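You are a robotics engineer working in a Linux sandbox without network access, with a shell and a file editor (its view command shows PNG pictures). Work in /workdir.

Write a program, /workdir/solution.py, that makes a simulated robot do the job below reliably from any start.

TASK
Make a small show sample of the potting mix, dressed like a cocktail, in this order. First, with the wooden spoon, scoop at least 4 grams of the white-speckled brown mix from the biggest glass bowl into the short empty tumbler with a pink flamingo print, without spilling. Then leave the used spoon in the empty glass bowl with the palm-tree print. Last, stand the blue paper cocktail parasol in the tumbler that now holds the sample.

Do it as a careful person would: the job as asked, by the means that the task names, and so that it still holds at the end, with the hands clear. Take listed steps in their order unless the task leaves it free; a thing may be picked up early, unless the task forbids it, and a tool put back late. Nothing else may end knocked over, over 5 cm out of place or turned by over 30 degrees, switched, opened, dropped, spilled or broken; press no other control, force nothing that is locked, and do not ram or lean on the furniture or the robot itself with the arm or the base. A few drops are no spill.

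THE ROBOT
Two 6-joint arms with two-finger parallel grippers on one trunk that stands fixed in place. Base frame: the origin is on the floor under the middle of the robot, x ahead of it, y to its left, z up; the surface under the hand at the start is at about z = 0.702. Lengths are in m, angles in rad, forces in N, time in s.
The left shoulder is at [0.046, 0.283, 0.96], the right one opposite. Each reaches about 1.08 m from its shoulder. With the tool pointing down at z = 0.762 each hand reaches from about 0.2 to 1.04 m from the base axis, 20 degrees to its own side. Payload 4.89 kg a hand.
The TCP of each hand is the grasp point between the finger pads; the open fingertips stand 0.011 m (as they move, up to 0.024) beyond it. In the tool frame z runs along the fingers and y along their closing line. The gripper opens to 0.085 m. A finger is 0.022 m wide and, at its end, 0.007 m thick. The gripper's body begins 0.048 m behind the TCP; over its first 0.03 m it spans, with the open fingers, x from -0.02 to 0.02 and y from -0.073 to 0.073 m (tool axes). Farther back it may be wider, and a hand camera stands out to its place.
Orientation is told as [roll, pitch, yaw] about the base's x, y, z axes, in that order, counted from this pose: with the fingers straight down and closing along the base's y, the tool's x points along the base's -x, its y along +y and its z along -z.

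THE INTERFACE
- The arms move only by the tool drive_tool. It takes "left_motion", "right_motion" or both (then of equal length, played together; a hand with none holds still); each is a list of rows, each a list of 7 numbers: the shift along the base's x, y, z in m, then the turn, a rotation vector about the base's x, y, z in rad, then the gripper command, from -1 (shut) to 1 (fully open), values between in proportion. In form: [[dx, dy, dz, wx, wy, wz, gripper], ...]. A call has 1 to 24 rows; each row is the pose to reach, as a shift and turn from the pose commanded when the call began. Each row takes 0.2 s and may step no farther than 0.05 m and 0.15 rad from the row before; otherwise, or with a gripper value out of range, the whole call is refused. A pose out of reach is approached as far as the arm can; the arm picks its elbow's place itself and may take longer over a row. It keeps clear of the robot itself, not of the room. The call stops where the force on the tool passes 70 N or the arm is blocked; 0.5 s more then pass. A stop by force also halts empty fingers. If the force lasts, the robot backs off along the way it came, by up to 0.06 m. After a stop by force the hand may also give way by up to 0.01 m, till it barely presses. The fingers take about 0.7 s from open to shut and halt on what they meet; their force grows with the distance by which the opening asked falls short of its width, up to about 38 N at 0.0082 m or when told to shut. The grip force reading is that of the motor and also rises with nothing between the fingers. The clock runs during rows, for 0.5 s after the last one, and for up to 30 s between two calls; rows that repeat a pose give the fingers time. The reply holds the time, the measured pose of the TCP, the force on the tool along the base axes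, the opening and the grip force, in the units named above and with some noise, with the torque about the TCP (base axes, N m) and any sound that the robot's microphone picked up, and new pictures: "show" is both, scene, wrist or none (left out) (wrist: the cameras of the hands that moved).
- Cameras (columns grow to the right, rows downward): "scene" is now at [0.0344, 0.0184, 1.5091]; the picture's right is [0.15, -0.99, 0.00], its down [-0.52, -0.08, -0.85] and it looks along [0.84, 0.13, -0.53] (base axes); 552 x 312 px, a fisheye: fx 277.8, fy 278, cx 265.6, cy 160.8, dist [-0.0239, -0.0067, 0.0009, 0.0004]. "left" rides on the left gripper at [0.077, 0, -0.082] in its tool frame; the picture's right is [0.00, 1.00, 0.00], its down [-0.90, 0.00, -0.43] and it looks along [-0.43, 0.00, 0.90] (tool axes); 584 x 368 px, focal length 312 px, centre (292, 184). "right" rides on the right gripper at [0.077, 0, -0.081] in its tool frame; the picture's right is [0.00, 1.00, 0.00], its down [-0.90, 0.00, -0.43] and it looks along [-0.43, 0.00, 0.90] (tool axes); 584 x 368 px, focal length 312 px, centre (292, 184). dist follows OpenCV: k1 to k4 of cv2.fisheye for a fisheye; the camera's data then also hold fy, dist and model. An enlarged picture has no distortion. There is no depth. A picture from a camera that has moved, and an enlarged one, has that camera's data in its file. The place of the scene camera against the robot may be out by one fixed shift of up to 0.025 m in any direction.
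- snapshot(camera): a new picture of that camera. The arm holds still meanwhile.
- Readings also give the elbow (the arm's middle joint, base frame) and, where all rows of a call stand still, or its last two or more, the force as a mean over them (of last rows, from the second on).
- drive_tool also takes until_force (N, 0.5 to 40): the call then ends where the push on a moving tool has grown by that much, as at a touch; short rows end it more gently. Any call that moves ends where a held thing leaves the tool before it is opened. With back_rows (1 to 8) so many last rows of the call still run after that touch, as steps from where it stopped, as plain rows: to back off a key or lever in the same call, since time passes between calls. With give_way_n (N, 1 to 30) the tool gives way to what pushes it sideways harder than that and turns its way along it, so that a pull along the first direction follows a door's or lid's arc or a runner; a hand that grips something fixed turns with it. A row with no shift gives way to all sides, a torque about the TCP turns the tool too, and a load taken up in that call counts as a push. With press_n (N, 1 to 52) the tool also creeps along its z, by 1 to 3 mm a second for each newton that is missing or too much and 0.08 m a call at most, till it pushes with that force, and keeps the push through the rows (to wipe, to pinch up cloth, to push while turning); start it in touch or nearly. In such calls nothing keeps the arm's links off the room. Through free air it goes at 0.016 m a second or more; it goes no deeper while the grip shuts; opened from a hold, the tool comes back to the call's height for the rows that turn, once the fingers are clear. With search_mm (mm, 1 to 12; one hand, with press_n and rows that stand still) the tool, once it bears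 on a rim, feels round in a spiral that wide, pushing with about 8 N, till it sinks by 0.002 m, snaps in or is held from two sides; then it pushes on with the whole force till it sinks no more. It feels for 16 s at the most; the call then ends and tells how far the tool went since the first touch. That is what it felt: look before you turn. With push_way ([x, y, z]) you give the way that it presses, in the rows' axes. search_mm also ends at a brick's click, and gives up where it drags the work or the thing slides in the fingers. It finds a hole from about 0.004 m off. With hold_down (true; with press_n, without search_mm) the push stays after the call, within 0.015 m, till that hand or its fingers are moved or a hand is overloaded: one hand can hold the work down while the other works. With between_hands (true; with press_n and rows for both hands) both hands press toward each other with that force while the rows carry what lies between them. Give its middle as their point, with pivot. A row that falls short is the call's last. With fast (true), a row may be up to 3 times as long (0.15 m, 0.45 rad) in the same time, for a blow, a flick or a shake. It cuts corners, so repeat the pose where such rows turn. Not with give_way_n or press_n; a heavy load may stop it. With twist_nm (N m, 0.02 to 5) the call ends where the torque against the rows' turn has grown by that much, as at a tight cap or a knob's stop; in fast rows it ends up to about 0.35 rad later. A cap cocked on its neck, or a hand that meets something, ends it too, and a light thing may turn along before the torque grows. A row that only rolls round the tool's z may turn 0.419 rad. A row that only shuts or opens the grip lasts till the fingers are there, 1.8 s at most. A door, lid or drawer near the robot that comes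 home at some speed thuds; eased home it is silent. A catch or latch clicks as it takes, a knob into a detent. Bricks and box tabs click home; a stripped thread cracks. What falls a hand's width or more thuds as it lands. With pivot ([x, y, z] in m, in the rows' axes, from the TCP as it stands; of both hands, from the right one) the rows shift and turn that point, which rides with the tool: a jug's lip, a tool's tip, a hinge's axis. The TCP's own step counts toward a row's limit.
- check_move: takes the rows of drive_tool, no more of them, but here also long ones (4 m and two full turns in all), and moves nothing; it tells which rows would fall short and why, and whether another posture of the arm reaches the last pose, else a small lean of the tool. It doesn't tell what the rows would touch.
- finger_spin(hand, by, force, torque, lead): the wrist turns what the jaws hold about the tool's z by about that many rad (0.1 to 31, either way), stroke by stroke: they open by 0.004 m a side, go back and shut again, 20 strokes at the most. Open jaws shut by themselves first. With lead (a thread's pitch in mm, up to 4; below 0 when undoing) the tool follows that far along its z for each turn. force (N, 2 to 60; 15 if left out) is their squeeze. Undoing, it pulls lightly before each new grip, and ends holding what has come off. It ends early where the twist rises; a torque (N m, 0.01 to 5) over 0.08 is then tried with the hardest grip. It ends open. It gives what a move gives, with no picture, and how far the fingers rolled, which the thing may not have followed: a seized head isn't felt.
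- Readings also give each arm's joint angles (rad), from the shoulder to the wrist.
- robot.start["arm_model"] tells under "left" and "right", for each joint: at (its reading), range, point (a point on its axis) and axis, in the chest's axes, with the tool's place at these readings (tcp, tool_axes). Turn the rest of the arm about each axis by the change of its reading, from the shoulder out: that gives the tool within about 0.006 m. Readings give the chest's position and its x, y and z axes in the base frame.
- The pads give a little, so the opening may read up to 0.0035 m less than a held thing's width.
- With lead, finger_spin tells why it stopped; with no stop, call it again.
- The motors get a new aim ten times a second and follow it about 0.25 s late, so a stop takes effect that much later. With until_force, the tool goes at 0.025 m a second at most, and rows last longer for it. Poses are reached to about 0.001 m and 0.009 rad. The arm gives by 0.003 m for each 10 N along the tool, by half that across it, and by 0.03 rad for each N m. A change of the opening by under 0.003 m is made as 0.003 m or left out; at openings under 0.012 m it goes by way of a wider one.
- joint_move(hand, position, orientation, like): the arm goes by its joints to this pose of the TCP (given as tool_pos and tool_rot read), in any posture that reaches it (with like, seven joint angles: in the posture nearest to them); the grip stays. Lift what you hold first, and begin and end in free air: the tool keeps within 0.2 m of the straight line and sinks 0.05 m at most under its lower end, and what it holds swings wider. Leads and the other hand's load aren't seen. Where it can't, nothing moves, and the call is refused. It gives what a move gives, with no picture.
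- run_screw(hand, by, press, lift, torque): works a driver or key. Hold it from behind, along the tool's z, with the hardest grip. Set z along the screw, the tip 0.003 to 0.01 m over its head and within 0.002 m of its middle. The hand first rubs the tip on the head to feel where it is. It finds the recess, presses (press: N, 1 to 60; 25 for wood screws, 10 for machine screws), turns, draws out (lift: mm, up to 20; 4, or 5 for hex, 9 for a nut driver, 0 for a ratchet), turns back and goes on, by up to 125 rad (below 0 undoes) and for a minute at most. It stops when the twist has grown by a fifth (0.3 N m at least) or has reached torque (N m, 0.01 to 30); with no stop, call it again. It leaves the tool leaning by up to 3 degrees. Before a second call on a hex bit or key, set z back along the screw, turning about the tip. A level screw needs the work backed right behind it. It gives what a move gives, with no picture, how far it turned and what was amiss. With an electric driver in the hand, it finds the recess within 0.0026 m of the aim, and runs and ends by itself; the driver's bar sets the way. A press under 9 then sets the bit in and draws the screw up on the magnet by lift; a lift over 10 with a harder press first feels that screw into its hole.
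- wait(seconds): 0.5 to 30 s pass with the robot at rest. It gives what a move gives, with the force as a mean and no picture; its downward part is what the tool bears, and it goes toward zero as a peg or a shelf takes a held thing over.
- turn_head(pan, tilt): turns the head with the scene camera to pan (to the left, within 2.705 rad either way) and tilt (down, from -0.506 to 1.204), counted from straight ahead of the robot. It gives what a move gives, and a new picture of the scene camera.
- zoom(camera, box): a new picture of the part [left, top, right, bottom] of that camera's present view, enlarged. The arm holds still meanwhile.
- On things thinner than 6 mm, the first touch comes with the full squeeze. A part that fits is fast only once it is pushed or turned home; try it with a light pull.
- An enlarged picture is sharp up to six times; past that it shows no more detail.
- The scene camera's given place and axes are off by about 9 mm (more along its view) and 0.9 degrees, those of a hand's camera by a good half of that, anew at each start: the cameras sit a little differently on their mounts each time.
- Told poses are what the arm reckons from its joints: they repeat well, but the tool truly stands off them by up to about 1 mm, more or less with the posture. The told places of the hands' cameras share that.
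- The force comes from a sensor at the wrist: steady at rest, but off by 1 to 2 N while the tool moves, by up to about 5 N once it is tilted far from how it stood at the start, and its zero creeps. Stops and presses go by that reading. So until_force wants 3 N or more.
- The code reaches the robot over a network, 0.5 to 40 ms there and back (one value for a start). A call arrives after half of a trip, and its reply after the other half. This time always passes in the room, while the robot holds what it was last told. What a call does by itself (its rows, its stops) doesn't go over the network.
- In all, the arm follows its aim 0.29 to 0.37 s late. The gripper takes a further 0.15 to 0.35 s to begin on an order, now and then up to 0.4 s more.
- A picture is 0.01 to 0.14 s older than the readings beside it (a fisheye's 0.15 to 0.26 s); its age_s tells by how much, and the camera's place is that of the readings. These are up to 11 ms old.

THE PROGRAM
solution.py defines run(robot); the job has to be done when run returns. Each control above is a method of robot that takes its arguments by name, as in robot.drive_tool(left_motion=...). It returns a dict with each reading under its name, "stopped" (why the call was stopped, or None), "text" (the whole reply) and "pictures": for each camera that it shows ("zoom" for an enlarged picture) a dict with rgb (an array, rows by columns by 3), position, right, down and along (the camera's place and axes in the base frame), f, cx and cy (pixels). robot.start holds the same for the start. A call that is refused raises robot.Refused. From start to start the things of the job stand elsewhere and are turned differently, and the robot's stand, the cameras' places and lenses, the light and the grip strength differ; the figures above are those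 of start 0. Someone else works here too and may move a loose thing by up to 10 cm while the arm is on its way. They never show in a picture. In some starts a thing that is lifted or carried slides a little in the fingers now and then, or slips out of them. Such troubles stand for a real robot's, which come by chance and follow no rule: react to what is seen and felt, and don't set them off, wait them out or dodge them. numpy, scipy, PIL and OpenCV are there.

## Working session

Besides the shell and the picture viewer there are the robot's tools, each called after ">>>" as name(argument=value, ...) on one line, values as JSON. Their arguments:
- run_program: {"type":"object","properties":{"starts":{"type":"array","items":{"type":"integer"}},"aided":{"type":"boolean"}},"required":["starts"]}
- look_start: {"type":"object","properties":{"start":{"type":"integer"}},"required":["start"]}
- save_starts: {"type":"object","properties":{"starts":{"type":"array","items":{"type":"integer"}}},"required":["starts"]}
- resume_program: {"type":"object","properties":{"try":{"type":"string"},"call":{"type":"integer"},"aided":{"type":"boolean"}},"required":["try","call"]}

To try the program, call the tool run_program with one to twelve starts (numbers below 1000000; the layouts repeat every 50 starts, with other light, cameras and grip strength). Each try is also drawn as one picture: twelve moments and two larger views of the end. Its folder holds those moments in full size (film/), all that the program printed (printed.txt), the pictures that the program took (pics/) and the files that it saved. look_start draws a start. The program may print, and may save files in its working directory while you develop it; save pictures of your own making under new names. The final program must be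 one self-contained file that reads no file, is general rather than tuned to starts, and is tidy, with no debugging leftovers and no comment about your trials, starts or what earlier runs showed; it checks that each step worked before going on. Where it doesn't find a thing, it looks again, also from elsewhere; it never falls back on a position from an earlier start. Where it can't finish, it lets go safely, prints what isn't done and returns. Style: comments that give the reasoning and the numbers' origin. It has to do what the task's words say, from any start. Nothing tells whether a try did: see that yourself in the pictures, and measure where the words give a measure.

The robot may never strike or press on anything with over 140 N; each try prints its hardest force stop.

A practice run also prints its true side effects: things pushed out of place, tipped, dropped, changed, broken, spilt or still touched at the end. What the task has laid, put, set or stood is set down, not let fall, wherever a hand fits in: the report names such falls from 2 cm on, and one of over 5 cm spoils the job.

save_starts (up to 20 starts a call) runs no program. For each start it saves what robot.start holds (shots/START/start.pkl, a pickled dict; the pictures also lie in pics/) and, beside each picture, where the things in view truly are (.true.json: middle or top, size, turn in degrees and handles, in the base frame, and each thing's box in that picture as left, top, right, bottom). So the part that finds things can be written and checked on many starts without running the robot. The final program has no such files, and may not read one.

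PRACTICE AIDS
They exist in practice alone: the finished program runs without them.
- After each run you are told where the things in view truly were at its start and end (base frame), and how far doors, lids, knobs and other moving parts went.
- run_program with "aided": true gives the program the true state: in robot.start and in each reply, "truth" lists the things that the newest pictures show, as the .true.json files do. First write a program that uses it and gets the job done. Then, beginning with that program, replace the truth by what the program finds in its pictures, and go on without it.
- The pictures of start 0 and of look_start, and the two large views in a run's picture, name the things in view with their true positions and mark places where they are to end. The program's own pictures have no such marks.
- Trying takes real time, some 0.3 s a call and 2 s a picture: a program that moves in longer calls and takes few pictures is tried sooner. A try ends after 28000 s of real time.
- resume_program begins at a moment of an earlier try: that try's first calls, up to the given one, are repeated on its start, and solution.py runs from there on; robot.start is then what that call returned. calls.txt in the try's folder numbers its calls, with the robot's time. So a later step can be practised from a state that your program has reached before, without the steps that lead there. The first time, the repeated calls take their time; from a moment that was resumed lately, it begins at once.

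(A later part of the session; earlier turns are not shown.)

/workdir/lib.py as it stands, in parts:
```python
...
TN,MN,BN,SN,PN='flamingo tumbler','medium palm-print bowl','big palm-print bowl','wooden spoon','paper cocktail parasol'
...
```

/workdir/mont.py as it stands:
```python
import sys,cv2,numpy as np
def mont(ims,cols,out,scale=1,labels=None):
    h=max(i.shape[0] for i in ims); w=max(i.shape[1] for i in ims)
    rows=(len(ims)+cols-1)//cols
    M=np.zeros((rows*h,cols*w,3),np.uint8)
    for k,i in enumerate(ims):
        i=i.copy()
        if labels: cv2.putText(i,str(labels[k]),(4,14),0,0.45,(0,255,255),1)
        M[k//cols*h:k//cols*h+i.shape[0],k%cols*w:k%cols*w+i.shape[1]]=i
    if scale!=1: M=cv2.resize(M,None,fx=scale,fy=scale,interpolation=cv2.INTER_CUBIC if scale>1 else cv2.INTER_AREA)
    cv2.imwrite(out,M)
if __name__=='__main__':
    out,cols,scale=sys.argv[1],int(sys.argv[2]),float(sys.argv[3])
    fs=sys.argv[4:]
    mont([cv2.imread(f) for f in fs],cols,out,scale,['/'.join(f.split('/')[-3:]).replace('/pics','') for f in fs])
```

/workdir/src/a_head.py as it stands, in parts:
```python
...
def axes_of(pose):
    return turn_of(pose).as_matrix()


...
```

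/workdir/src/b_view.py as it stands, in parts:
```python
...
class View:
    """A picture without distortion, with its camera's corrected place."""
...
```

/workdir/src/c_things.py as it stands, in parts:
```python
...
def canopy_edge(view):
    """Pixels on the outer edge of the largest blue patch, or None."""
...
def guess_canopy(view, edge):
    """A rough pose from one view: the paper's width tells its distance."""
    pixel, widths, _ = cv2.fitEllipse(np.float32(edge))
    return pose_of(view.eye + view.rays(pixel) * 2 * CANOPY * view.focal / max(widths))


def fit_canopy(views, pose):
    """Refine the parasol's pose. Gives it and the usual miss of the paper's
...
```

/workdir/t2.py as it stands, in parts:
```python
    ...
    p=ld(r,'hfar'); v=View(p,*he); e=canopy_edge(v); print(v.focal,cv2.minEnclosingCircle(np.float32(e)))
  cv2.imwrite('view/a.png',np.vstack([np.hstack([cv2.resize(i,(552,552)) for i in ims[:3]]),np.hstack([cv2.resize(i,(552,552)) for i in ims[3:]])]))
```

View /workdir/runs/021_start3/film.png

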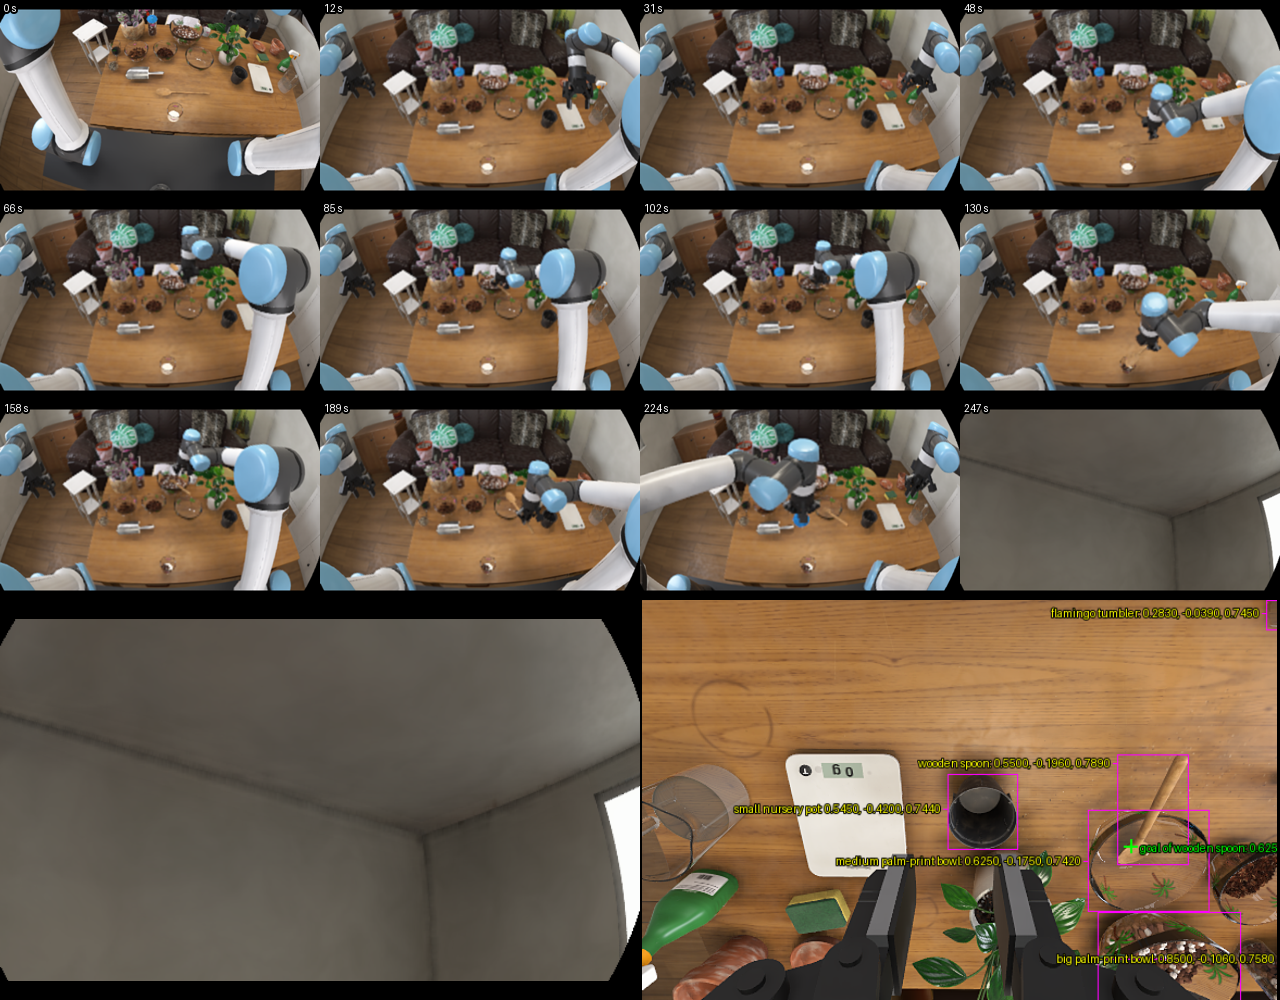

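```bash
cd /workdir && cat >> lib.py <<'E'
def lv(r,n):
    p=pickle.load(open(glob.glob(f'/workdir/runs/{r}*/v{n:03d}.pkl')[0],'rb')); v=View.__new__(View)
    v.rgb=np.float32(p['rgb']); v.axes=p['axes']; v.eye=p['eye']; v.focal=p['focal']; v.centre=p['centre']; v.fields={}; v.p=p; return v
mm=lambda x:np.round(np.array(x)*1000,1)
def sheet(items,cols=4,size=400,out='view/a.png'):
    T=[]
    for it in items:
        im,lab=(it if isinstance(it[0],np.ndarray) else (np.uint8(lv(*it).rgb[:,:,::-1]),'%s:%d'%it)); h,w=im.shape[:2]; s=size/max(h,w); t=np.zeros((size,size,3),np.uint8); im=cv2.resize(im,None,fx=s,fy=s,interpolation=cv2.INTER_AREA); t[:im.shape[0],:im.shape[1]]=im[:size,:size]
        cv2.putText(t,lab,(3,14),0,0.45,(0,255,255),1); T.append(t)
    T+=[T[0]*0]*(-len(T)%cols); cv2.imwrite(out,np.vstack([np.hstack(T[i:i+cols]) for i in range(0,len(T),cols)]))
E
cat > t.py <<'E'
from lib import *
r='021'
sheet([(r,n) for n in(21,22,23,27,39,40,41,43,45,47,20,25)])
V={n:lv(r,n) for n in range(39,44)}; c=np.array(V[39].p['truth'][PN]['centre'])
g=guess_canopy(V[40],canopy_edge(V[40]))
for ks in((39,40),(39,40,41),(39,40,41,42),(39,40,41,42,43),(41,42),(41,43),(42,42)):
    pz,miss=fit_canopy([V[k] for k in ks],g); print(ks,np.degrees(pz[4:]),mm(miss),mm((c-pz[:3])@axes_of(pz)+[0,0,0.0282]))
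E
python3 t.py
```

```text
(39, 40) [-21.639   2.606] 0.6 [ 2.3  2.9 -2.6]
(39, 40, 41) [-25.762   2.126] 0.3 [-0.4  1.5 -0.4]
(39, 40, 41, 42) [-26.541   2.432] 0.3 [-0.7  1.1 -0. ]
(39, 40, 41, 42, 43) [-26.67    2.694] 0.3 [-0.7  0.8 -0. ]
(41, 42) [-27.698   2.514] 0.2 [-1.4  1.1  0.7]
(41, 43) [-27.571   2.856] 0.3 [-1.3  0.7  0.8]
(42, 42) [-26.935   2.618] 0.2 [-0.9  0.8  0.1]
```

View /workdir/view/a.png

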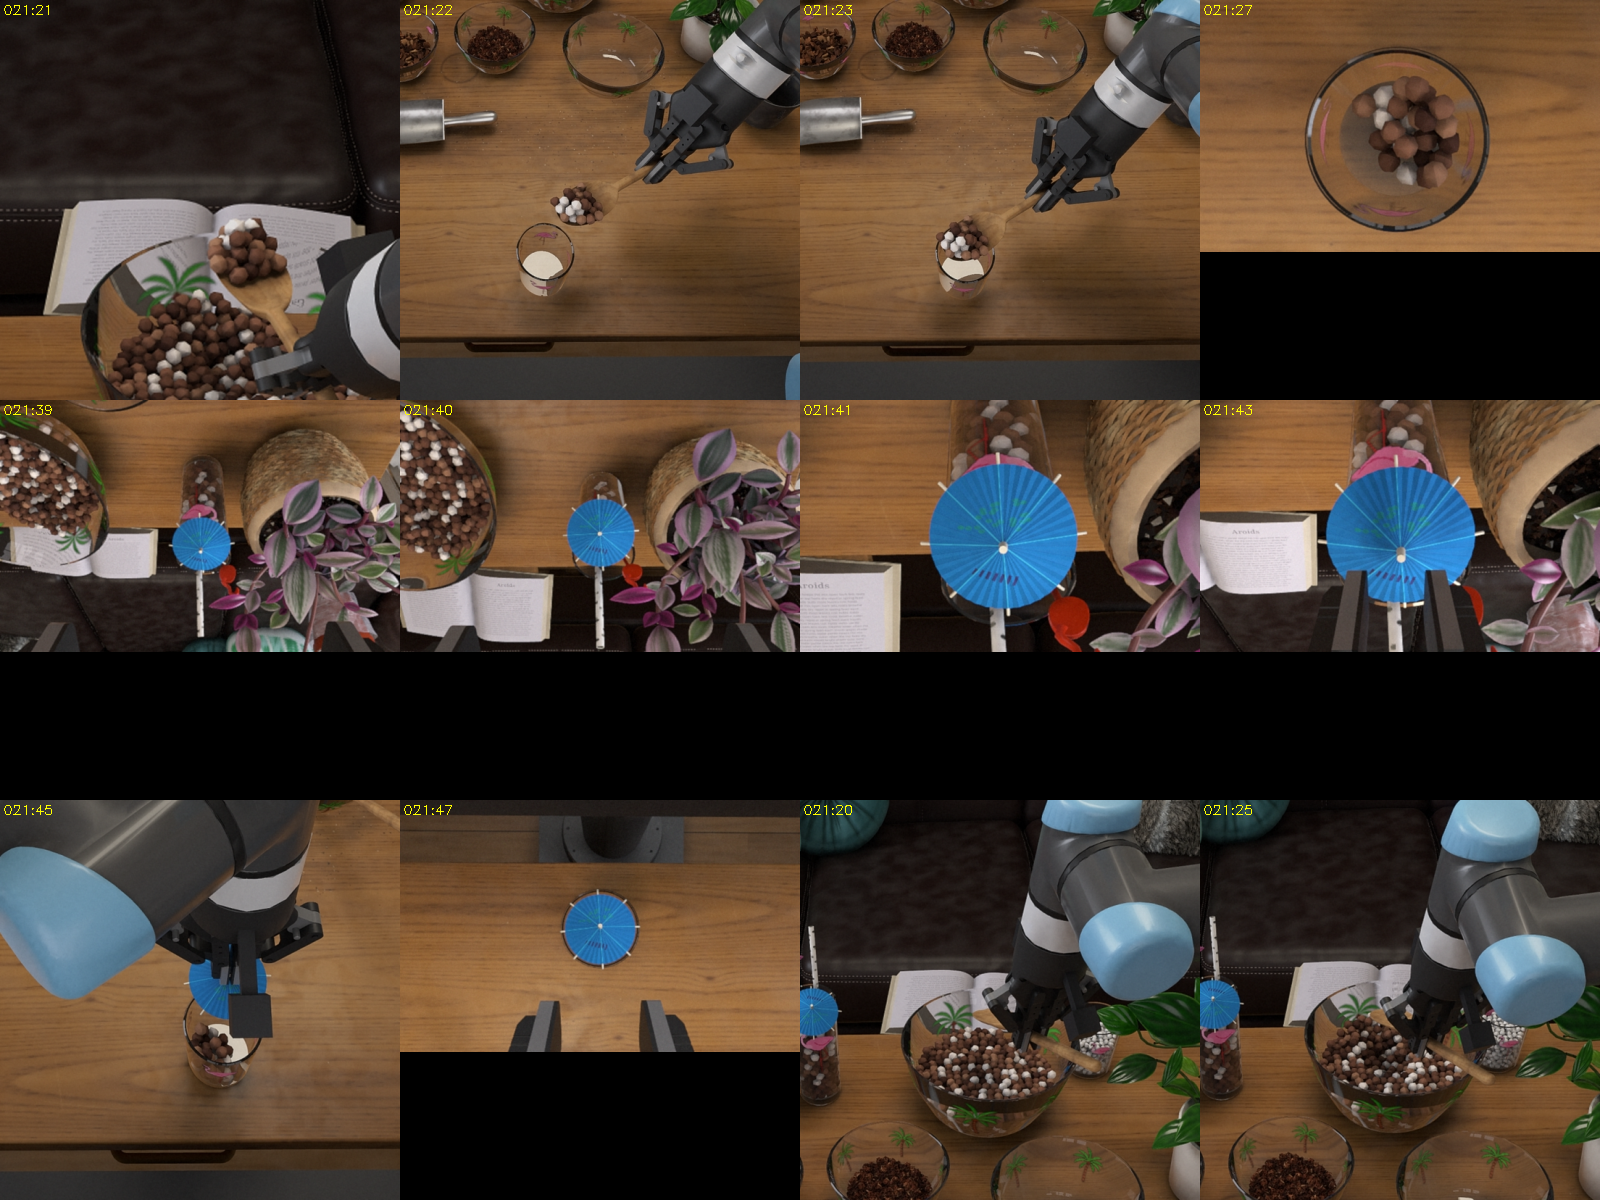

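```bash
cd /workdir && cat mk.sh && wc -l src/* && cat src/a_head.py src/b_view.py
```

```text
#!/bin/sh
# ./mk.sh  -> dev build ; ./mk.sh final -> final build
if [ "$1" = final ]; then cat src/[a-y]_*.py > solution.py; else cat src/*_*.py > solution.py; fi
python3 -c "import ast;ast.parse(open('solution.py').read())" && wc -l solution.py
  144 src/a_head.py
  163 src/b_view.py
  183 src/c_things.py
  194 src/d_robot.py
  423 src/e_job.py
   80 src/z_dev.py
 1187 total
"""Scoop a sample of potting mix into the flamingo tumbler, leave the spoon in
the empty palm-tree bowl, and stand the paper parasol in the tumbler.

The right hand works the spoon and the left hand the parasol. Things are found
by fitting their outlines to pictures. A hand camera measures them first; the
head camera is then matched to those measurements and watches the work, since
things may be moved meanwhile and held things may slide or slip.

Lengths are in m and angles in rad. Sizes of things were measured in
pictures; sizes of the gripper come from the robot's description.
"""
import itertools
from collections import namedtuple
from functools import cached_property

import cv2
import numpy as np
from scipy.interpolate import PchipInterpolator
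from scipy.optimize import least_squares
from scipy.spatial.transform import Rotation

deg = np.radians
UP = np.array([0.0, 0.0, 1.0])
TABLE = 0.702

# Glassware: the radius of the rim's middle line, the rim's height, and the
# radius of the floor, which lies 0.009 above the table in all of them.
Glass = namedtuple("Glass", "name radius rim floor")
BIG = Glass("big bowl", 0.1120, TABLE + 0.113, 0.060)
EMPTY = Glass("empty bowl", 0.0835, TABLE + 0.081, 0.048)
SMALL = Glass("small bowl", 0.0705, TABLE + 0.073, 0.040)
TUMBLER = Glass("tumbler", 0.0350, TABLE + 0.085, 0.033)
FLOOR = TABLE + 0.009
MIX = TABLE + 0.063           # the surface of the mix in the big bowl
GRAIN = 0.011                 # a grain's diameter

SPOON_LENGTH = 0.299
SPOON_HEAD = (0.0425, 0.024)  # half axes of its oval head
NECK = 0.13                   # from the tip, enough to take in head and neck
HANDLE = 0.006                # half the handle's thickness

CANOPY = 0.0316               # radius of the parasol's paper
KNOB_TOP = 0.0218             # above the plane of the paper's edge
STICK_TIP = 0.0782            # below that plane

# A hand's axes: z runs up the fingers, y along their closing line, and x away
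# from the camera. At zero angles they are the base's axes.
OPEN = 0.085
FINGERTIP = 0.024             # beyond the TCP, when nearly shut
CAMERA_AT = np.array([-0.077, 0.0, 0.082])
CAMERA_AXES = np.array([(0, 1, 0), (0.902, 0, 0.432), (0.432, 0, -0.902)]).T


class GiveUp(Exception):
    """The job can't go on safely."""


class Slipped(Exception):
    """The held thing has left the fingers."""


# ---------------------------------------------------------------- geometry

# A pose is (x, y, z, heading, pitch, roll); a positive pitch dips its x axis.

def pose_of(place=(0, 0, 0), heading=0.0, pitch=0.0, roll=0.0):
    return np.array([*place, heading, pitch, roll], float)


def turn_of(pose):
    return Rotation.from_euler("ZYX", pose[..., 3:])


def axes_of(pose):
    return turn_of(pose).as_matrix()


def compose(pose, step):
    """The pose that step, given in the axes of pose, leads to."""
    angles = (turn_of(pose) * turn_of(step)).as_euler("ZYX")
    return np.concatenate([pose[..., :3] + turn_of(pose).apply(step[..., :3]), angles], -1)


def inverse(pose):
    back = turn_of(pose).inv()
    return np.concatenate([-back.apply(pose[..., :3]), back.as_euler("ZYX")], -1)


def raised(pose, by):
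    return pose + pose_of(by * UP)


def unit(v):
    v = np.asarray(v, float)
    return v / np.linalg.norm(v, axis=-1, keepdims=True)


def level(heading):
    """The horizontal unit vector with this heading."""
    return np.array([np.cos(heading), np.sin(heading), 0.0])


def at(place, height):
    return np.array([place[0], place[1], height])


def apart(a, b):
    """Distance on the table's plan."""
    return float(np.hypot(a[0] - b[0], a[1] - b[1]))


def circle(radius, count=72):
    """Points and tangents of a level circle about the origin."""
    angles = np.arange(count) * 2 * np.pi / count
    c, s = np.cos(angles), np.sin(angles)
    return radius * np.stack([c, s, 0 * c], -1), np.stack([-s, c, 0 * c], -1)


def square(half, cell):
    """A grid of points on a level square about the origin."""
    x, y = np.meshgrid(*[np.arange(-half, half + cell / 2, cell)] * 2)
    return np.dstack([x, y, 0 * x])


def disc(radius):
    points = square(radius, radius / 50)
    return points[np.linalg.norm(points, axis=-1) < radius]


def climb(score, start, steps, halvings=3):
    """Pattern search for the best score; score takes many guesses at once."""
    best, steps = np.array(start, float), np.array(steps, float)
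    moves = np.array(list(itertools.product(*[(0, -1, 1) if s else (0,) for s in steps])))
    for _ in range(halvings + 1):
        for _ in range(8):
            scores = score(best + moves * steps)
            pick = int(np.argmax(scores))
            best = best + moves[pick] * steps
            if pick == 0:
                break
        steps = steps / 2
    return best, float(scores[pick])


# ---------------------------------------------------------------- pictures

def blur(image, sigma):
    return cv2.GaussianBlur(image, (0, 0), sigma)


def lookup(image, pixels, outside=0.0):
    """Image values at pixel places; pixel centres lie at half numbers."""
    flat = np.float32(pixels).reshape(-1, 2) - 0.5
    padded = np.pad(flat, ((0, -len(flat) % 1024), (0, 0))).reshape(-1, 1024, 2)
    values = cv2.remap(image, padded, None, cv2.INTER_LINEAR,
                       borderMode=cv2.BORDER_CONSTANT, borderValue=(outside,) * 4)
    values = values.reshape((-1,) + image.shape[2:])[:len(flat)]
    return values.reshape(pixels.shape[:-1] + image.shape[2:])


def edge_field(rgb, scale):
    """Direction of the edges at a scale in pixels, as cos and sin of twice the
    gradient's angle. Glass shows dark or bright with the light, so polarity is
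    dropped; steps under about 15 % (wood grain, noise) count for little."""
    sigma = max(0.7, 0.3 * scale)
    smooth = blur(np.log(rgb + 12.0), sigma)
    gy, gx = np.gradient(smooth * sigma, axis=(0, 1))
    xx, yy, xy = (gx * gx).mean(2), (gy * gy).mean(2), (gx * gy).mean(2)
    field = np.dstack([xx - yy, 2 * xy]) / (xx + yy + 0.045 ** 2)[..., None]
    return blur(np.float32(field), max(0.6, 0.6 * scale))


class View:
    """A picture without distortion, with its camera's corrected place."""

    def __init__(self, picture, turn=np.eye(3), shift=0.0):
        self.rgb = np.float32(picture["rgb"])
        self.axes = turn @ np.array([picture[k] for k in ("right", "down", "along")]).T
        self.eye = np.array(picture["position"]) + shift
        self.focal = picture["f"]
        self.centre = np.array([picture["cx"], picture["cy"]])
        self.fields = {}

    def project(self, points):
        local = (points - self.eye) @ self.axes
        return self.centre + self.focal * local[..., :2] / np.maximum(local[..., 2:], 1e-3)

    def rays(self, pixels):
        flat = (np.asarray(pixels, float) - self.centre) / self.focal
        return unit(np.concatenate([flat, np.ones_like(flat[..., :1])], -1) @ self.axes.T)

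    def on_plane(self, pixels, height):
        rays = self.rays(pixels)
        return self.eye + rays * (height - self.eye[2]) / np.minimum(rays[..., 2:], -1e-3)

    def pixels_per_m(self, point):
        return self.focal / max((point - self.eye) @ self.axes[:, 2], 0.02)

    def shows(self, points):
        pixels = self.project(points)
        return np.all((pixels > 1) & (pixels < np.array(self.rgb.shape[1::-1]) - 1), -1)

    @cached_property
    def masks(self):
        """Pixels by colour, from log ratios that shadows don't change. Wood,
        glare and all, has red/green at 0.7 of green/blue; what its pixels show
        beyond that is the camera's colour cast, and is taken off."""
        r, g, b = np.moveaxis(np.log(blur(self.rgb, 0.7) + 8.0), -1, 0)
        rg, gb = r - g, g - b
        red = rg - 0.7 * gb
        red -= np.median(np.append(red[(abs(gb - 0.45) < 0.15) & (abs(red) < 0.15)], 0))
        masks = dict(wood=(abs(red) < 0.1) & (gb > 0.1),
                     brown=(red > 0.1) & (gb > 0.03),
                     pink=(red > 0.2) & (gb < 0.03),
                     green=(red < -0.25) & (gb > 0.15),
                     blue=(rg < -0.7) & (gb < -0.2),
                     white=(abs(rg) < 0.15) & (abs(gb) < 0.15) & (g > np.median(g) + 0.2))
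        return {name: np.float32(mask) for name, mask in masks.items()}

    def has(self, colour, points):
        """For each point, whether the picture shows this colour at its place."""
        return lookup(self.masks[colour], self.project(points))

    def edges(self, points, tangents, scale):
        """How well an edge runs along each tangent at each point, up to 1."""
        size = scale * self.pixels_per_m(points.reshape(-1, 3).mean(0))
        octave = round(2 * np.log2(max(size, 1.0))) / 2
        if octave not in self.fields:
            self.fields[octave] = edge_field(self.rgb, 2 ** octave)
        pixels = self.project(points)
        u, v = np.moveaxis(self.project(points + 1e-3 * tangents) - pixels, -1, 0)
        field = lookup(self.fields[octave], pixels)
        return (field[..., 0] * (v * v - u * u) - field[..., 1] * 2 * u * v) / (u * u + v * v + 1e-9)


def scan(view, middle, half, shapes, count):
    """Slide flat outlines (points, tangents) over a level plane. Gives the best
    separate matches as (place, index of the outline)."""
    cell = 0.002
    reach = int(max(np.abs(points[:, :2]).max() for points, _ in shapes) / cell) + 2
    grid = middle + square(half + reach * cell, cell)
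    sigma = max(0.3, 0.4 * cell * view.pixels_per_m(middle))
    rgb = lookup(blur(view.rgb, sigma), view.project(grid))
    seen = cv2.erode(np.uint8(view.shows(grid)), np.ones((5, 5)))
    field = edge_field(rgb, 2.0) * seen[..., None]
    maps = []
    for points, tangents in shapes:
        cols, rows = np.rint(points[:, :2] / cell).astype(int).T + reach
        u, v = tangents[:, 0], tangents[:, 1]
        total = 0.0
        for k, weight in enumerate((v * v - u * u, -2 * u * v)):
            kernel = np.zeros((2 * reach + 1,) * 2, np.float32)
            np.add.at(kernel, (rows, cols), weight / len(points))
            total = total + cv2.filter2D(field[..., k], -1, kernel)
        maps.append(total[reach:-reach, reach:-reach])
    best, which = np.max(maps, 0), np.argmax(maps, 0)
    rows, cols = np.nonzero(best == cv2.dilate(best, np.ones((13, 13))))
    order = np.argsort(-best[rows, cols])[:count]
    return [(grid[r + reach, c + reach], which[r, c]) for r, c in zip(rows[order], cols[order])]


def mount_error(pictures):
    """How a hand camera sits off its told place, as a pose in its own axes.
    The open fingers are the one thing in view whose place is known exactly.
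    They are grey and the table is orange, so the most orange value of each
    pixel over several pictures leaves their silhouette."""
    rgb = np.float32([p["rgb"] for p in pictures])
    warm = ((rgb[..., 0] - rgb[..., 2]) / (rgb[..., 0] + rgb[..., 2] + 60)).max(0)
    warm = np.minimum(warm, np.median(warm))
    # Three edges of each pad (0.022 wide, 0.007 thick, ending 0.011 beyond the
    # TCP, its corners rounded off by 0.001), each with its outward direction.
    edges = [((-0.010, 0.0440, -0.0098), (-0.010, 0.0490, -0.0098), (0, 0, -1)),
             ((-0.007, 0.0425, -0.011), (0.007, 0.0425, -0.011), (0, -1, 0)),
             ((0.011, 0.0425, -0.005), (0.011, 0.0425, 0.015), (0, -1, 0))]
    sides = [(1, 1, 1), (1, -1, 1)]
    points = np.vstack([np.linspace(a, b, 8) * s for a, b, _ in edges for s in sides])
    outward = np.vstack([np.tile(n, (8, 1)) * s for _, _, n in edges for s in sides])
    focal, centre = pictures[0]["f"], np.array([pictures[0]["cx"], pictures[0]["cy"]])

    def contrast(guesses, image, gap):
        def shade(hand_points):
            local = ((hand_points - CAMERA_AT) @ CAMERA_AXES - guesses[:, None, :3]) @ axes_of(guesses)
            return lookup(image, centre + focal * local[..., :2] / local[..., 2:]).mean(1)
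        return shade(points + gap * outward) - shade(points - gap * outward)

    error = pose_of()
    for sigma, gap, roll in ((8, 0.003, 0), (3, 0.001, 0), (1.2, 0.0004, 0.004)):
        image = blur(warm, sigma)
        error, _ = climb(lambda g: contrast(g, image, gap), error, [gap, gap, gap, roll, 0, 0])
    return error


def head_error(eye, seen, measured):
    """The (turn, shift) of the head camera that puts the seen points' rays
    through the measured points, and whether that explains them all."""
    def misfit(x):
        offsets = measured - eye - x[3:]
        rays = Rotation.from_rotvec(x[:3]).apply(unit(seen - eye))
        misses = offsets - rays * np.linalg.norm(offsets, axis=1, keepdims=True)
        # Each term in units of its usual size: 1 mm for a measurement, and the
        # robot's stated errors for the camera's axes and place.
        return np.r_[misses.ravel() / 0.001, x[:3] / deg(0.9), x[3:] / 0.017]

    fit = least_squares(misfit, np.zeros(6))
    return (Rotation.from_rotvec(fit.x[:3]).as_matrix(), fit.x[3:]), np.abs(fit.fun).max() < 3.5
```

```bash
cd /workdir && cat src/c_things.py
```

```text
# ---------------------------------------------------------------- glassware

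def fit_rim(view, glass, place):
    """Refine the middle of a rim. Gives it, and how much of the rim shows."""
    points, tangents = circle(glass.radius)
    best = at(place, glass.rim)
    for scale in (0.005, 0.0025):
        best, quality = climb(lambda g: view.edges(g[:, None] + points, tangents, scale).mean(1),
                              best, [scale / 2, scale / 2, 0])
    return best, quality


def find_rims(view, glass, place, half, count=4):
    """Rims of this size near a place, as (middle, quality), the best first."""
    peaks = scan(view, at(place, glass.rim), half, [circle(glass.radius, 120)], count)
    return sorted((fit_rim(view, glass, p) for p, _ in peaks), key=lambda fit: -fit[1])


def print_share(view, glass, middle, colour):
    """The share of the glass's wall that shows this colour."""
    wall = [at(middle, FLOOR + k * (glass.rim - FLOOR))
            + circle(glass.floor + np.sqrt(k) * (glass.radius - glass.floor), 120)[0]
            for k in np.linspace(0.2, 0.9, 20)]
    return view.has(colour, np.array(wall)).mean()


def is_described(view, glass, middle):
    """Whether the glass at this place is the one that the task describes."""
    if glass is BIG:
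        mix = at(middle, MIX) + disc(0.07)
        return view.has("brown", mix).mean() > 0.25 and view.has("white", mix).mean() > 0.03
    empty = view.has("wood", at(middle, FLOOR) + disc(glass.floor)).mean() > 0.25
    return empty and print_share(view, glass, middle, "green" if glass is EMPTY else "pink") > 0.015


def count_grains(view, middle):
    """A count of the grains in the tumbler, seen from above, that errs low:
    hidden grains are missed, and white ones, which look like glints, left out."""
    share = view.has("brown", at(middle, FLOOR + GRAIN) + disc(TUMBLER.floor)).mean()
    return share * (2 * TUMBLER.floor / GRAIN) ** 2


# ---------------------------------------------------------------- spoon

# The spoon's pose is that of its tip, on the handle's middle line. Its x axis
# points out of the tip, and the head's hollow faces along its z axis.

def spoon_point(pose, back=SPOON_LENGTH / 2):
    """The point of the handle's middle line this far behind the tip."""
    return pose[:3] - back * axes_of(pose)[:, 0]


def spoon_outline(poses, eye, length=SPOON_LENGTH):
    """Silhouette points and tangents for many poses, seen from eye."""
    axes = axes_of(poses).transpose(0, 2, 1)
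    tip, along = poses[:, None, :3], axes[:, :1]
    a, b = SPOON_HEAD
    angles = np.linspace(-2.8, 2.8, 40)  # the neck takes the rest of the oval
    c, s = np.cos(angles), np.sin(angles)
    points = [tip + np.stack([a * (c - 1), b * s, 0 * c + 0.005], -1) @ axes]
    tangents = [unit(np.stack([-a * s, b * c, 0 * c], -1)) @ axes]
    back = np.arange(0.09, length - 0.008, 0.01)[:, None]
    middle = tip - back * along
    # The handle widens from 0.011 at the neck to 0.013 at its end.
    side = unit(np.cross(along, middle - eye)) * (0.0049 + 0.0054 * back)
    for sign in (1, -1):
        points.append(middle + sign * side)
        tangents.append(np.broadcast_to(along, middle.shape))
    return np.concatenate(points, 1), np.concatenate(tangents, 1)


def spoon_match(views, poses, scale, length=SPOON_LENGTH):
    return np.mean([v.edges(*spoon_outline(poses, v.eye, length), scale).mean(1) for v in views], 0)


def fit_spoon(views, pose, length=SPOON_LENGTH):
    """Refine the pose of a resting spoon; gives it and the fit's quality. Its
    height and pitch stay as they are unless there are two views to tell them."""
    to_tip = pose_of((length / 2, 0, 0))
    best = compose(pose, -to_tip)
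    free = len(views) > 1
    for scale in (0.005, 0.002):
        steps = scale * np.array([0.5, 0.5, 0.5 * free, 4, 4 * free, 0])
        best, quality = climb(lambda g: spoon_match(views, compose(g, to_tip), scale, length), best, steps)
    return compose(best, to_tip), quality


def find_spoons(view, place, half, glass=None):
    """Spoons near a place, as (pose, quality), the best first: lying on the
    table, or else leaning in a glass. The head and neck are looked for first."""
    # The height of the head's middle, and the pitch. In a bowl the handle leans
    # on the rim, and the head rests on the floor or on the mix.
    height, pitch = {None: (TABLE + HANDLE, 0), BIG: (MIX + 0.008, deg(22)),
                     EMPTY: (FLOOR + 0.022, deg(29))}[glass]
    to_tip = pose_of((SPOON_HEAD[0], 0, 0))
    poses = compose(np.array([pose_of(heading=h, pitch=pitch) for h in deg(np.arange(0, 360, 7.5))]), to_tip)
    middle = at(place, height)
    shapes = []
    for points, tangents in zip(*spoon_outline(poses, view.eye - middle, NECK)):
        flat, ahead = (view.on_plane(view.project(middle + p), height) - middle
                       for p in (points, points + 1e-3 * tangents))
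        shapes.append((flat, unit(ahead - flat)))
    fits = [fit_spoon([view], poses[k] + pose_of(p)) for p, k in scan(view, middle, half, shapes, 5)]
    return sorted(fits, key=lambda fit: -fit[1])


def spoon_hold(back, lean, depth):
    """The hand's pose in the spoon's axes: it grips this far behind the tip,
    leans toward the handle's end, and has the handle depth beyond its TCP."""
    back, lean, depth = np.broadcast_arrays(back, lean, depth)
    return np.stack([-back - depth * np.sin(lean), 0 * back, depth * np.cos(lean),
                     0 * back, -lean, 0 * back], -1)


def fit_hold(view, hand, hold):
    """Refine (back, lean, depth) of the spoon in the hand; gives them and the
    fit's quality. It may have slid or pivoted between the pads. Its depth
    can't be told from the camera's own error, so a shift across it is let be."""
    pose = compose(hand, inverse(spoon_hold(*hold)))
    across = pose_of(unit(np.cross(axes_of(pose)[:, 0], hand[:3] - view.eye)))

    def score(g, scale):
        poses = compose(hand, inverse(spoon_hold(g[:, 0], g[:, 1], hold[2])))
        return spoon_match([view], poses + g[:, 2:] * across, scale)

    tries = np.array(list(itertools.product(hold[0] + np.arange(-0.021, 0.007, 0.003),
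                                            hold[1] + deg(np.arange(-9, 25, 1.5)),
                                            np.arange(-0.004, 0.005, 0.002))))
    best = tries[np.argmax(score(tries, 0.003))]
    best, quality = climb(lambda g: score(g, 0.002), best, [0.001, 0.01, 0.001])
    return np.array([best[0], best[1], hold[2]]), quality


# ---------------------------------------------------------------- parasol

# The parasol's pose is that of the middle of its paper's edge; its z axis runs
# up the stick.

def canopy_edge(view):
    """Pixels on the outer edge of the largest blue patch, or None."""
    patches, _ = cv2.findContours(
        cv2.morphologyEx(np.uint8(view.masks["blue"]), cv2.MORPH_CLOSE, np.ones((5, 5))),
        cv2.RETR_EXTERNAL, cv2.CHAIN_APPROX_NONE)
    edge = max(patches, key=cv2.contourArea, default=None)
    if edge is None or cv2.contourArea(edge) < 150:
        return None
    # Fingers in front of the paper only cut notches into it: those are left out.
    hull = cv2.convexHull(edge)
    edge = edge[:, 0].astype(float)
    return edge[[cv2.pointPolygonTest(hull, tuple(p), True) < 1.5 for p in edge]] + 0.5


def guess_canopy(view, edge):
    """A rough pose from one view: the paper's width tells its distance."""
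    pixel, widths, _ = cv2.fitEllipse(np.float32(edge))
    return pose_of(view.eye + view.rays(pixel) * 2 * CANOPY * view.focal / max(widths))


def fit_canopy(views, pose):
    """Refine the parasol's pose. Gives it and the usual miss of the paper's
    edge, which is endless where a view shows no paper. One view can't tell
    which way it leans, so that is only fitted to two or more."""
    edges = [canopy_edge(view) for view in views]
    if any(edge is None for edge in edges):
        return pose, np.inf
    rays = np.vstack([view.rays(edge) for view, edge in zip(views, edges)])
    eyes = np.vstack([np.tile(view.eye, (len(edge), 1)) for view, edge in zip(views, edges)])
    ranges = np.linalg.norm(eyes - pose[:3], axis=1)
    free = np.eye(6)[[0, 1, 2, 4, 5] if len(views) > 1 else [0, 1, 2]]

    def misfit(x):
        guess = pose + x @ free
        axis, offsets = axes_of(guess)[:, 2], eyes - guess[:3]
        hits = offsets - rays * ((offsets @ axis) / (rays @ axis))[:, None]
        # Each miss is taken across its ray, as the camera sees it.
        misses = np.linalg.norm(np.cross(unit(CANOPY * unit(hits) - offsets), rays), axis=1)
        return misses * np.sign(np.linalg.norm(hits, axis=1) - CANOPY) * ranges

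    rough = least_squares(misfit, np.zeros(len(free)))
    fit = least_squares(misfit, rough.x, loss="cauchy", f_scale=0.0005)
    return pose + fit.x @ free, float(np.median(np.abs(fit.fun)))
```

```bash
cd /workdir && cat src/d_robot.py
```

```text
# ---------------------------------------------------------------- the robot

def gripper_shell():
    """Points on the gripper and on its camera's underside, in the hand's axes,
    with the fingers open just enough for the spoon's handle."""
    heights = np.arange(0, 0.101, 0.005)
    bends = (0, 0.030, 0.046, 0.086, 0.100)  # above the fingertips
    across = np.interp(heights, bends, (0.021, 0.023, 0.047, 0.067, 0.067))
    along = np.interp(heights, bends, (0.011, 0.011, 0.015, 0.020, 0.020))
    layers = [square(1, 0.2) * (x, y, 0) + (z - FINGERTIP) * UP for x, y, z in zip(along, across, heights)]
    layers.append(square(0.02, 0.004) + CAMERA_AT - 0.012 * UP)
    return np.reshape(layers, (-1, 3))


GRIPPER = gripper_shell()


def gripper_at(hand):
    return hand[:3] + turn_of(hand).apply(GRIPPER)


def clearance(points, glassware):
    """The least distance of the points from any (glass, middle); below zero,
    they meet it. Nothing gets under a bowl's flare from above, so its outside
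    counts as upright, while its inside narrows by 0.3 of the depth."""
    gaps = []
    for glass, middle in glassware:
        out = np.linalg.norm(points[:, :2] - middle[:2], axis=1) - glass.radius
        above = points[:, 2] - glass.rim
        beside = np.maximum(out, 0.3 * np.minimum(above, 0) - out) - 0.002
        gaps.append(np.where((beside > 0) & (above > 0), np.hypot(beside, above), np.maximum(beside, above)))
    return np.min(gaps)


def enlarged(robot, camera, lens, offset, reach):
    """An enlarged picture of the square at offset from the lens's centre."""
    size = np.array(lens["rgb"].shape[1::-1])
    reach = min(reach, size.min() / 2)
    middle = np.clip(offset + (lens["cx"], lens["cy"]), reach, size - reach)
    box = [int(edge) for edge in (*(middle - reach), *(middle + reach))]
    return robot.zoom(camera=camera, box=box)["pictures"]["zoom"]


class Head:
    """The scene camera. It takes in the whole table without turning, so one
    correction holds for all its pictures."""

    def __init__(self, robot):
        self.robot = robot
        self.lens = robot.turn_head(pan=0.0, tilt=0.85)["pictures"]["scene"]
        self.error = (np.eye(3), np.zeros(3))

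    def picture(self, point, half):
        sight = point - self.lens["position"]
        x, y, z = (sight @ self.lens[k] for k in ("right", "down", "along"))
        # In a fisheye, the distance from the centre goes with the angle.
        offset = self.lens["f"] * np.arctan2(np.hypot(x, y), z) * unit([x, y + 1e-9])
        return enlarged(self.robot, "scene", self.lens, offset, self.lens["f"] * half / np.linalg.norm(sight))

    def look(self, point, half):
        return View(self.picture(point, half), *self.error)

    def match(self, places):
        """Correct the camera by rims whose places are known. The rims fit better
        as the correction improves, so it is repeated. Gives whether all agree."""
        pictures = [self.picture(place, glass.radius + 0.08) for glass, place in places.items()]
        eye = np.array(self.lens["position"])
        for _ in range(3):
            turn, shift = self.error
            seen = np.array([find_rims(View(picture, turn, shift), glass, place, 0.06)[0][0]
                             for picture, (glass, place) in zip(pictures, places.items())])
            self.error, agreed = head_error(eye, (seen - eye - shift) @ turn + eye, np.array([*places.values()]))
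        return agreed


class Arm:
    """One arm with its gripper and camera. Moves are given as poses of the hand,
    or, with hold (the hand's pose in a thing's axes), as poses of that thing."""

    def __init__(self, robot, side):
        self.robot, self.side = robot, side
        self.lens = robot.start["pictures"][side]
        self.mount = pose_of()
        # Beside the work and out of the head camera's way.
        self.rest = pose_of((0.40, 0.45 if side == "left" else -0.45, 1.12))
        self.width = OPEN
        self.taken_at = None  # the hand's pose when it took what it holds
        self.note(robot.start)

    def note(self, reply):
        self.pose = np.r_[reply[self.side + "_tool_pos"], reply[self.side + "_tool_rot"][::-1]]
        self.gap = reply[self.side + "_opening"]

    def rows(self, poses):
        turns = (turn_of(poses) * turn_of(self.pose).inv()).as_rotvec()
        grip = np.full((len(poses), 1), 2 * self.width / OPEN - 1)
        return {self.side + "_motion": np.hstack([poses[:, :3] - self.pose[:3], turns, grip]).tolist()}

    def drive(self, poses, **options):
        """One call. Gives False if it ended at a touch that was asked for."""
        reply = self.robot.drive_tool(**self.rows(poses), **options)
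        self.note(reply)
        stopped = reply["stopped"] or ""
        # Shut on nothing, the opening reads under 0.001; on the knob, 0.003.
        if self.taken_at is not None and ("left the tool" in stopped or self.gap < 0.0015):
            self.taken_at = None
            raise Slipped
        if "as much as was asked" in stopped:
            return False
        if stopped or np.linalg.norm(self.pose[:3] - poses[-1, :3]) > 0.015:
            raise GiveUp(f"the {self.side} arm stopped short ({stopped or 'out of reach'})")
        return True

    def curve(self, waypoints, hold):
        """The hand's smooth way through waypoints, as a function on 0 to 1."""
        knots = np.array([compose(self.pose, inverse(hold)), *waypoints])
        # The wrist can't turn through the heading that points back at its shoulder.
        ahead = -0.3 * np.sign(self.rest[1])
        knots[:, 3] = (knots[:, 3] - ahead + np.pi) % (2 * np.pi) + ahead - np.pi
        marks = np.cumsum(np.r_[0, 0.3 + np.maximum(row_sizes(knots), row_sizes(compose(knots, hold)))])
        way = PchipInterpolator(marks / marks[-1], knots)
        return lambda shares: compose(way(shares), hold)

    def reaches(self, *waypoints, hold=pose_of()):
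        poses = self.curve(waypoints, hold)(np.linspace(0, 1, 25)[1:])
        return "every row is in reach" in self.robot.check_move(**self.rows(poses))["text"]

    def move(self, *waypoints, hold=pose_of(), pace=0.9, touch=None):
        """Move at no more than pace times the top speed. Each call starts and ends
        gently. With touch, stop at so many N, and give False if that happened."""
        way = self.curve(waypoints, hold)
        for count in itertools.count(2):
            calls = -(-count // 24)
            eased = (1 - np.cos(np.linspace(0, np.pi, -(-count // calls) + 1)[1:])) / 2
            poses = way((np.arange(calls)[:, None] + eased).ravel() / calls)
            if row_sizes(np.vstack([self.pose, poses])).max() <= pace:
                break
        options = {"until_force": touch} if touch else {}
        return all(self.drive(part, **options) for part in np.split(poses, calls))

    def travel(self, target, hold=pose_of(), height=0.97, pace=0.9):
        """Up, across and down. The height clears the plant beside the bowls."""
        start = compose(self.pose, inverse(hold))
        over = [raised(p, height - p[2]) for p in (start, target) if p[2] < height - 0.01]
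        self.move(*(over if apart(start, target) > 0.03 else []), target, hold=hold, pace=pace)

    def grip(self, width):
        """Open or shut the fingers where the hand stands; shut, they take hold."""
        self.width, self.taken_at = width, None
        self.drive(np.tile(self.pose, (4, 1)))
        if width == 0 and self.gap > 0.0015:
            self.taken_at = self.pose

    def park(self):
        if apart(self.pose, self.rest) > 0.01:
            self.travel(self.rest)

    def look(self, point=None, half=None):
        """The camera's whole view, or an enlarged one around a point."""
        axes = axes_of(self.pose) @ CAMERA_AXES
        if point is None:
            picture = self.robot.snapshot(camera=self.side)["pictures"][self.side]
        else:
            local = (point - self.pose[:3] - axes_of(self.pose) @ CAMERA_AT) @ axes
            scale = self.lens["f"] / local[2]
            picture = enlarged(self.robot, self.side, self.lens, scale * local[:2], scale * half)
        return View(picture, axes @ axes_of(self.mount) @ axes.T, axes @ self.mount[:3])

    def face(self, point, slant=None, distance=None):
        """Bring the camera to look at a point, slanted toward the robot's side.
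        Far things take more slant, for reach. Left to itself, it stands at a
        height that keeps the fingers over the plant."""
        slant = np.clip(point[0] - 0.35, 0.05, 0.7) if slant is None else slant
        distance = (1.08 - point[2]) / np.cos(slant) if distance is None else distance
        # The camera looks 0.45 rad off the fingers; 0.4 keeps the point clear of them.
        camera = compose(pose_of(point, pitch=-slant), pose_of(distance * UP, pitch=0.4))
        self.travel(compose(camera, pose_of(-CAMERA_AT)))

    def calibrate(self):
        """Picture the open fingers against three parts of the table."""
        pictures = []
        for y, pitch in ((0.30, 0.6), (0.38, 0.8), (0.45, 0.5)):
            self.move(pose_of((0.36, y * np.sign(self.rest[1]), 1.08), pitch=pitch))
            pictures.append(self.robot.snapshot(camera=self.side)["pictures"][self.side])
        self.mount = mount_error(pictures)
        self.park()


def row_sizes(poses):
    """The steps between poses, as shares of a row's limits (0.05 m, 0.15 rad)."""
    return np.maximum(np.linalg.norm(np.diff(poses[:, :3], axis=0), axis=1) / 0.05,
                      (turn_of(poses[1:]) * turn_of(poses[:-1]).inv()).magnitude() / 0.15)
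```

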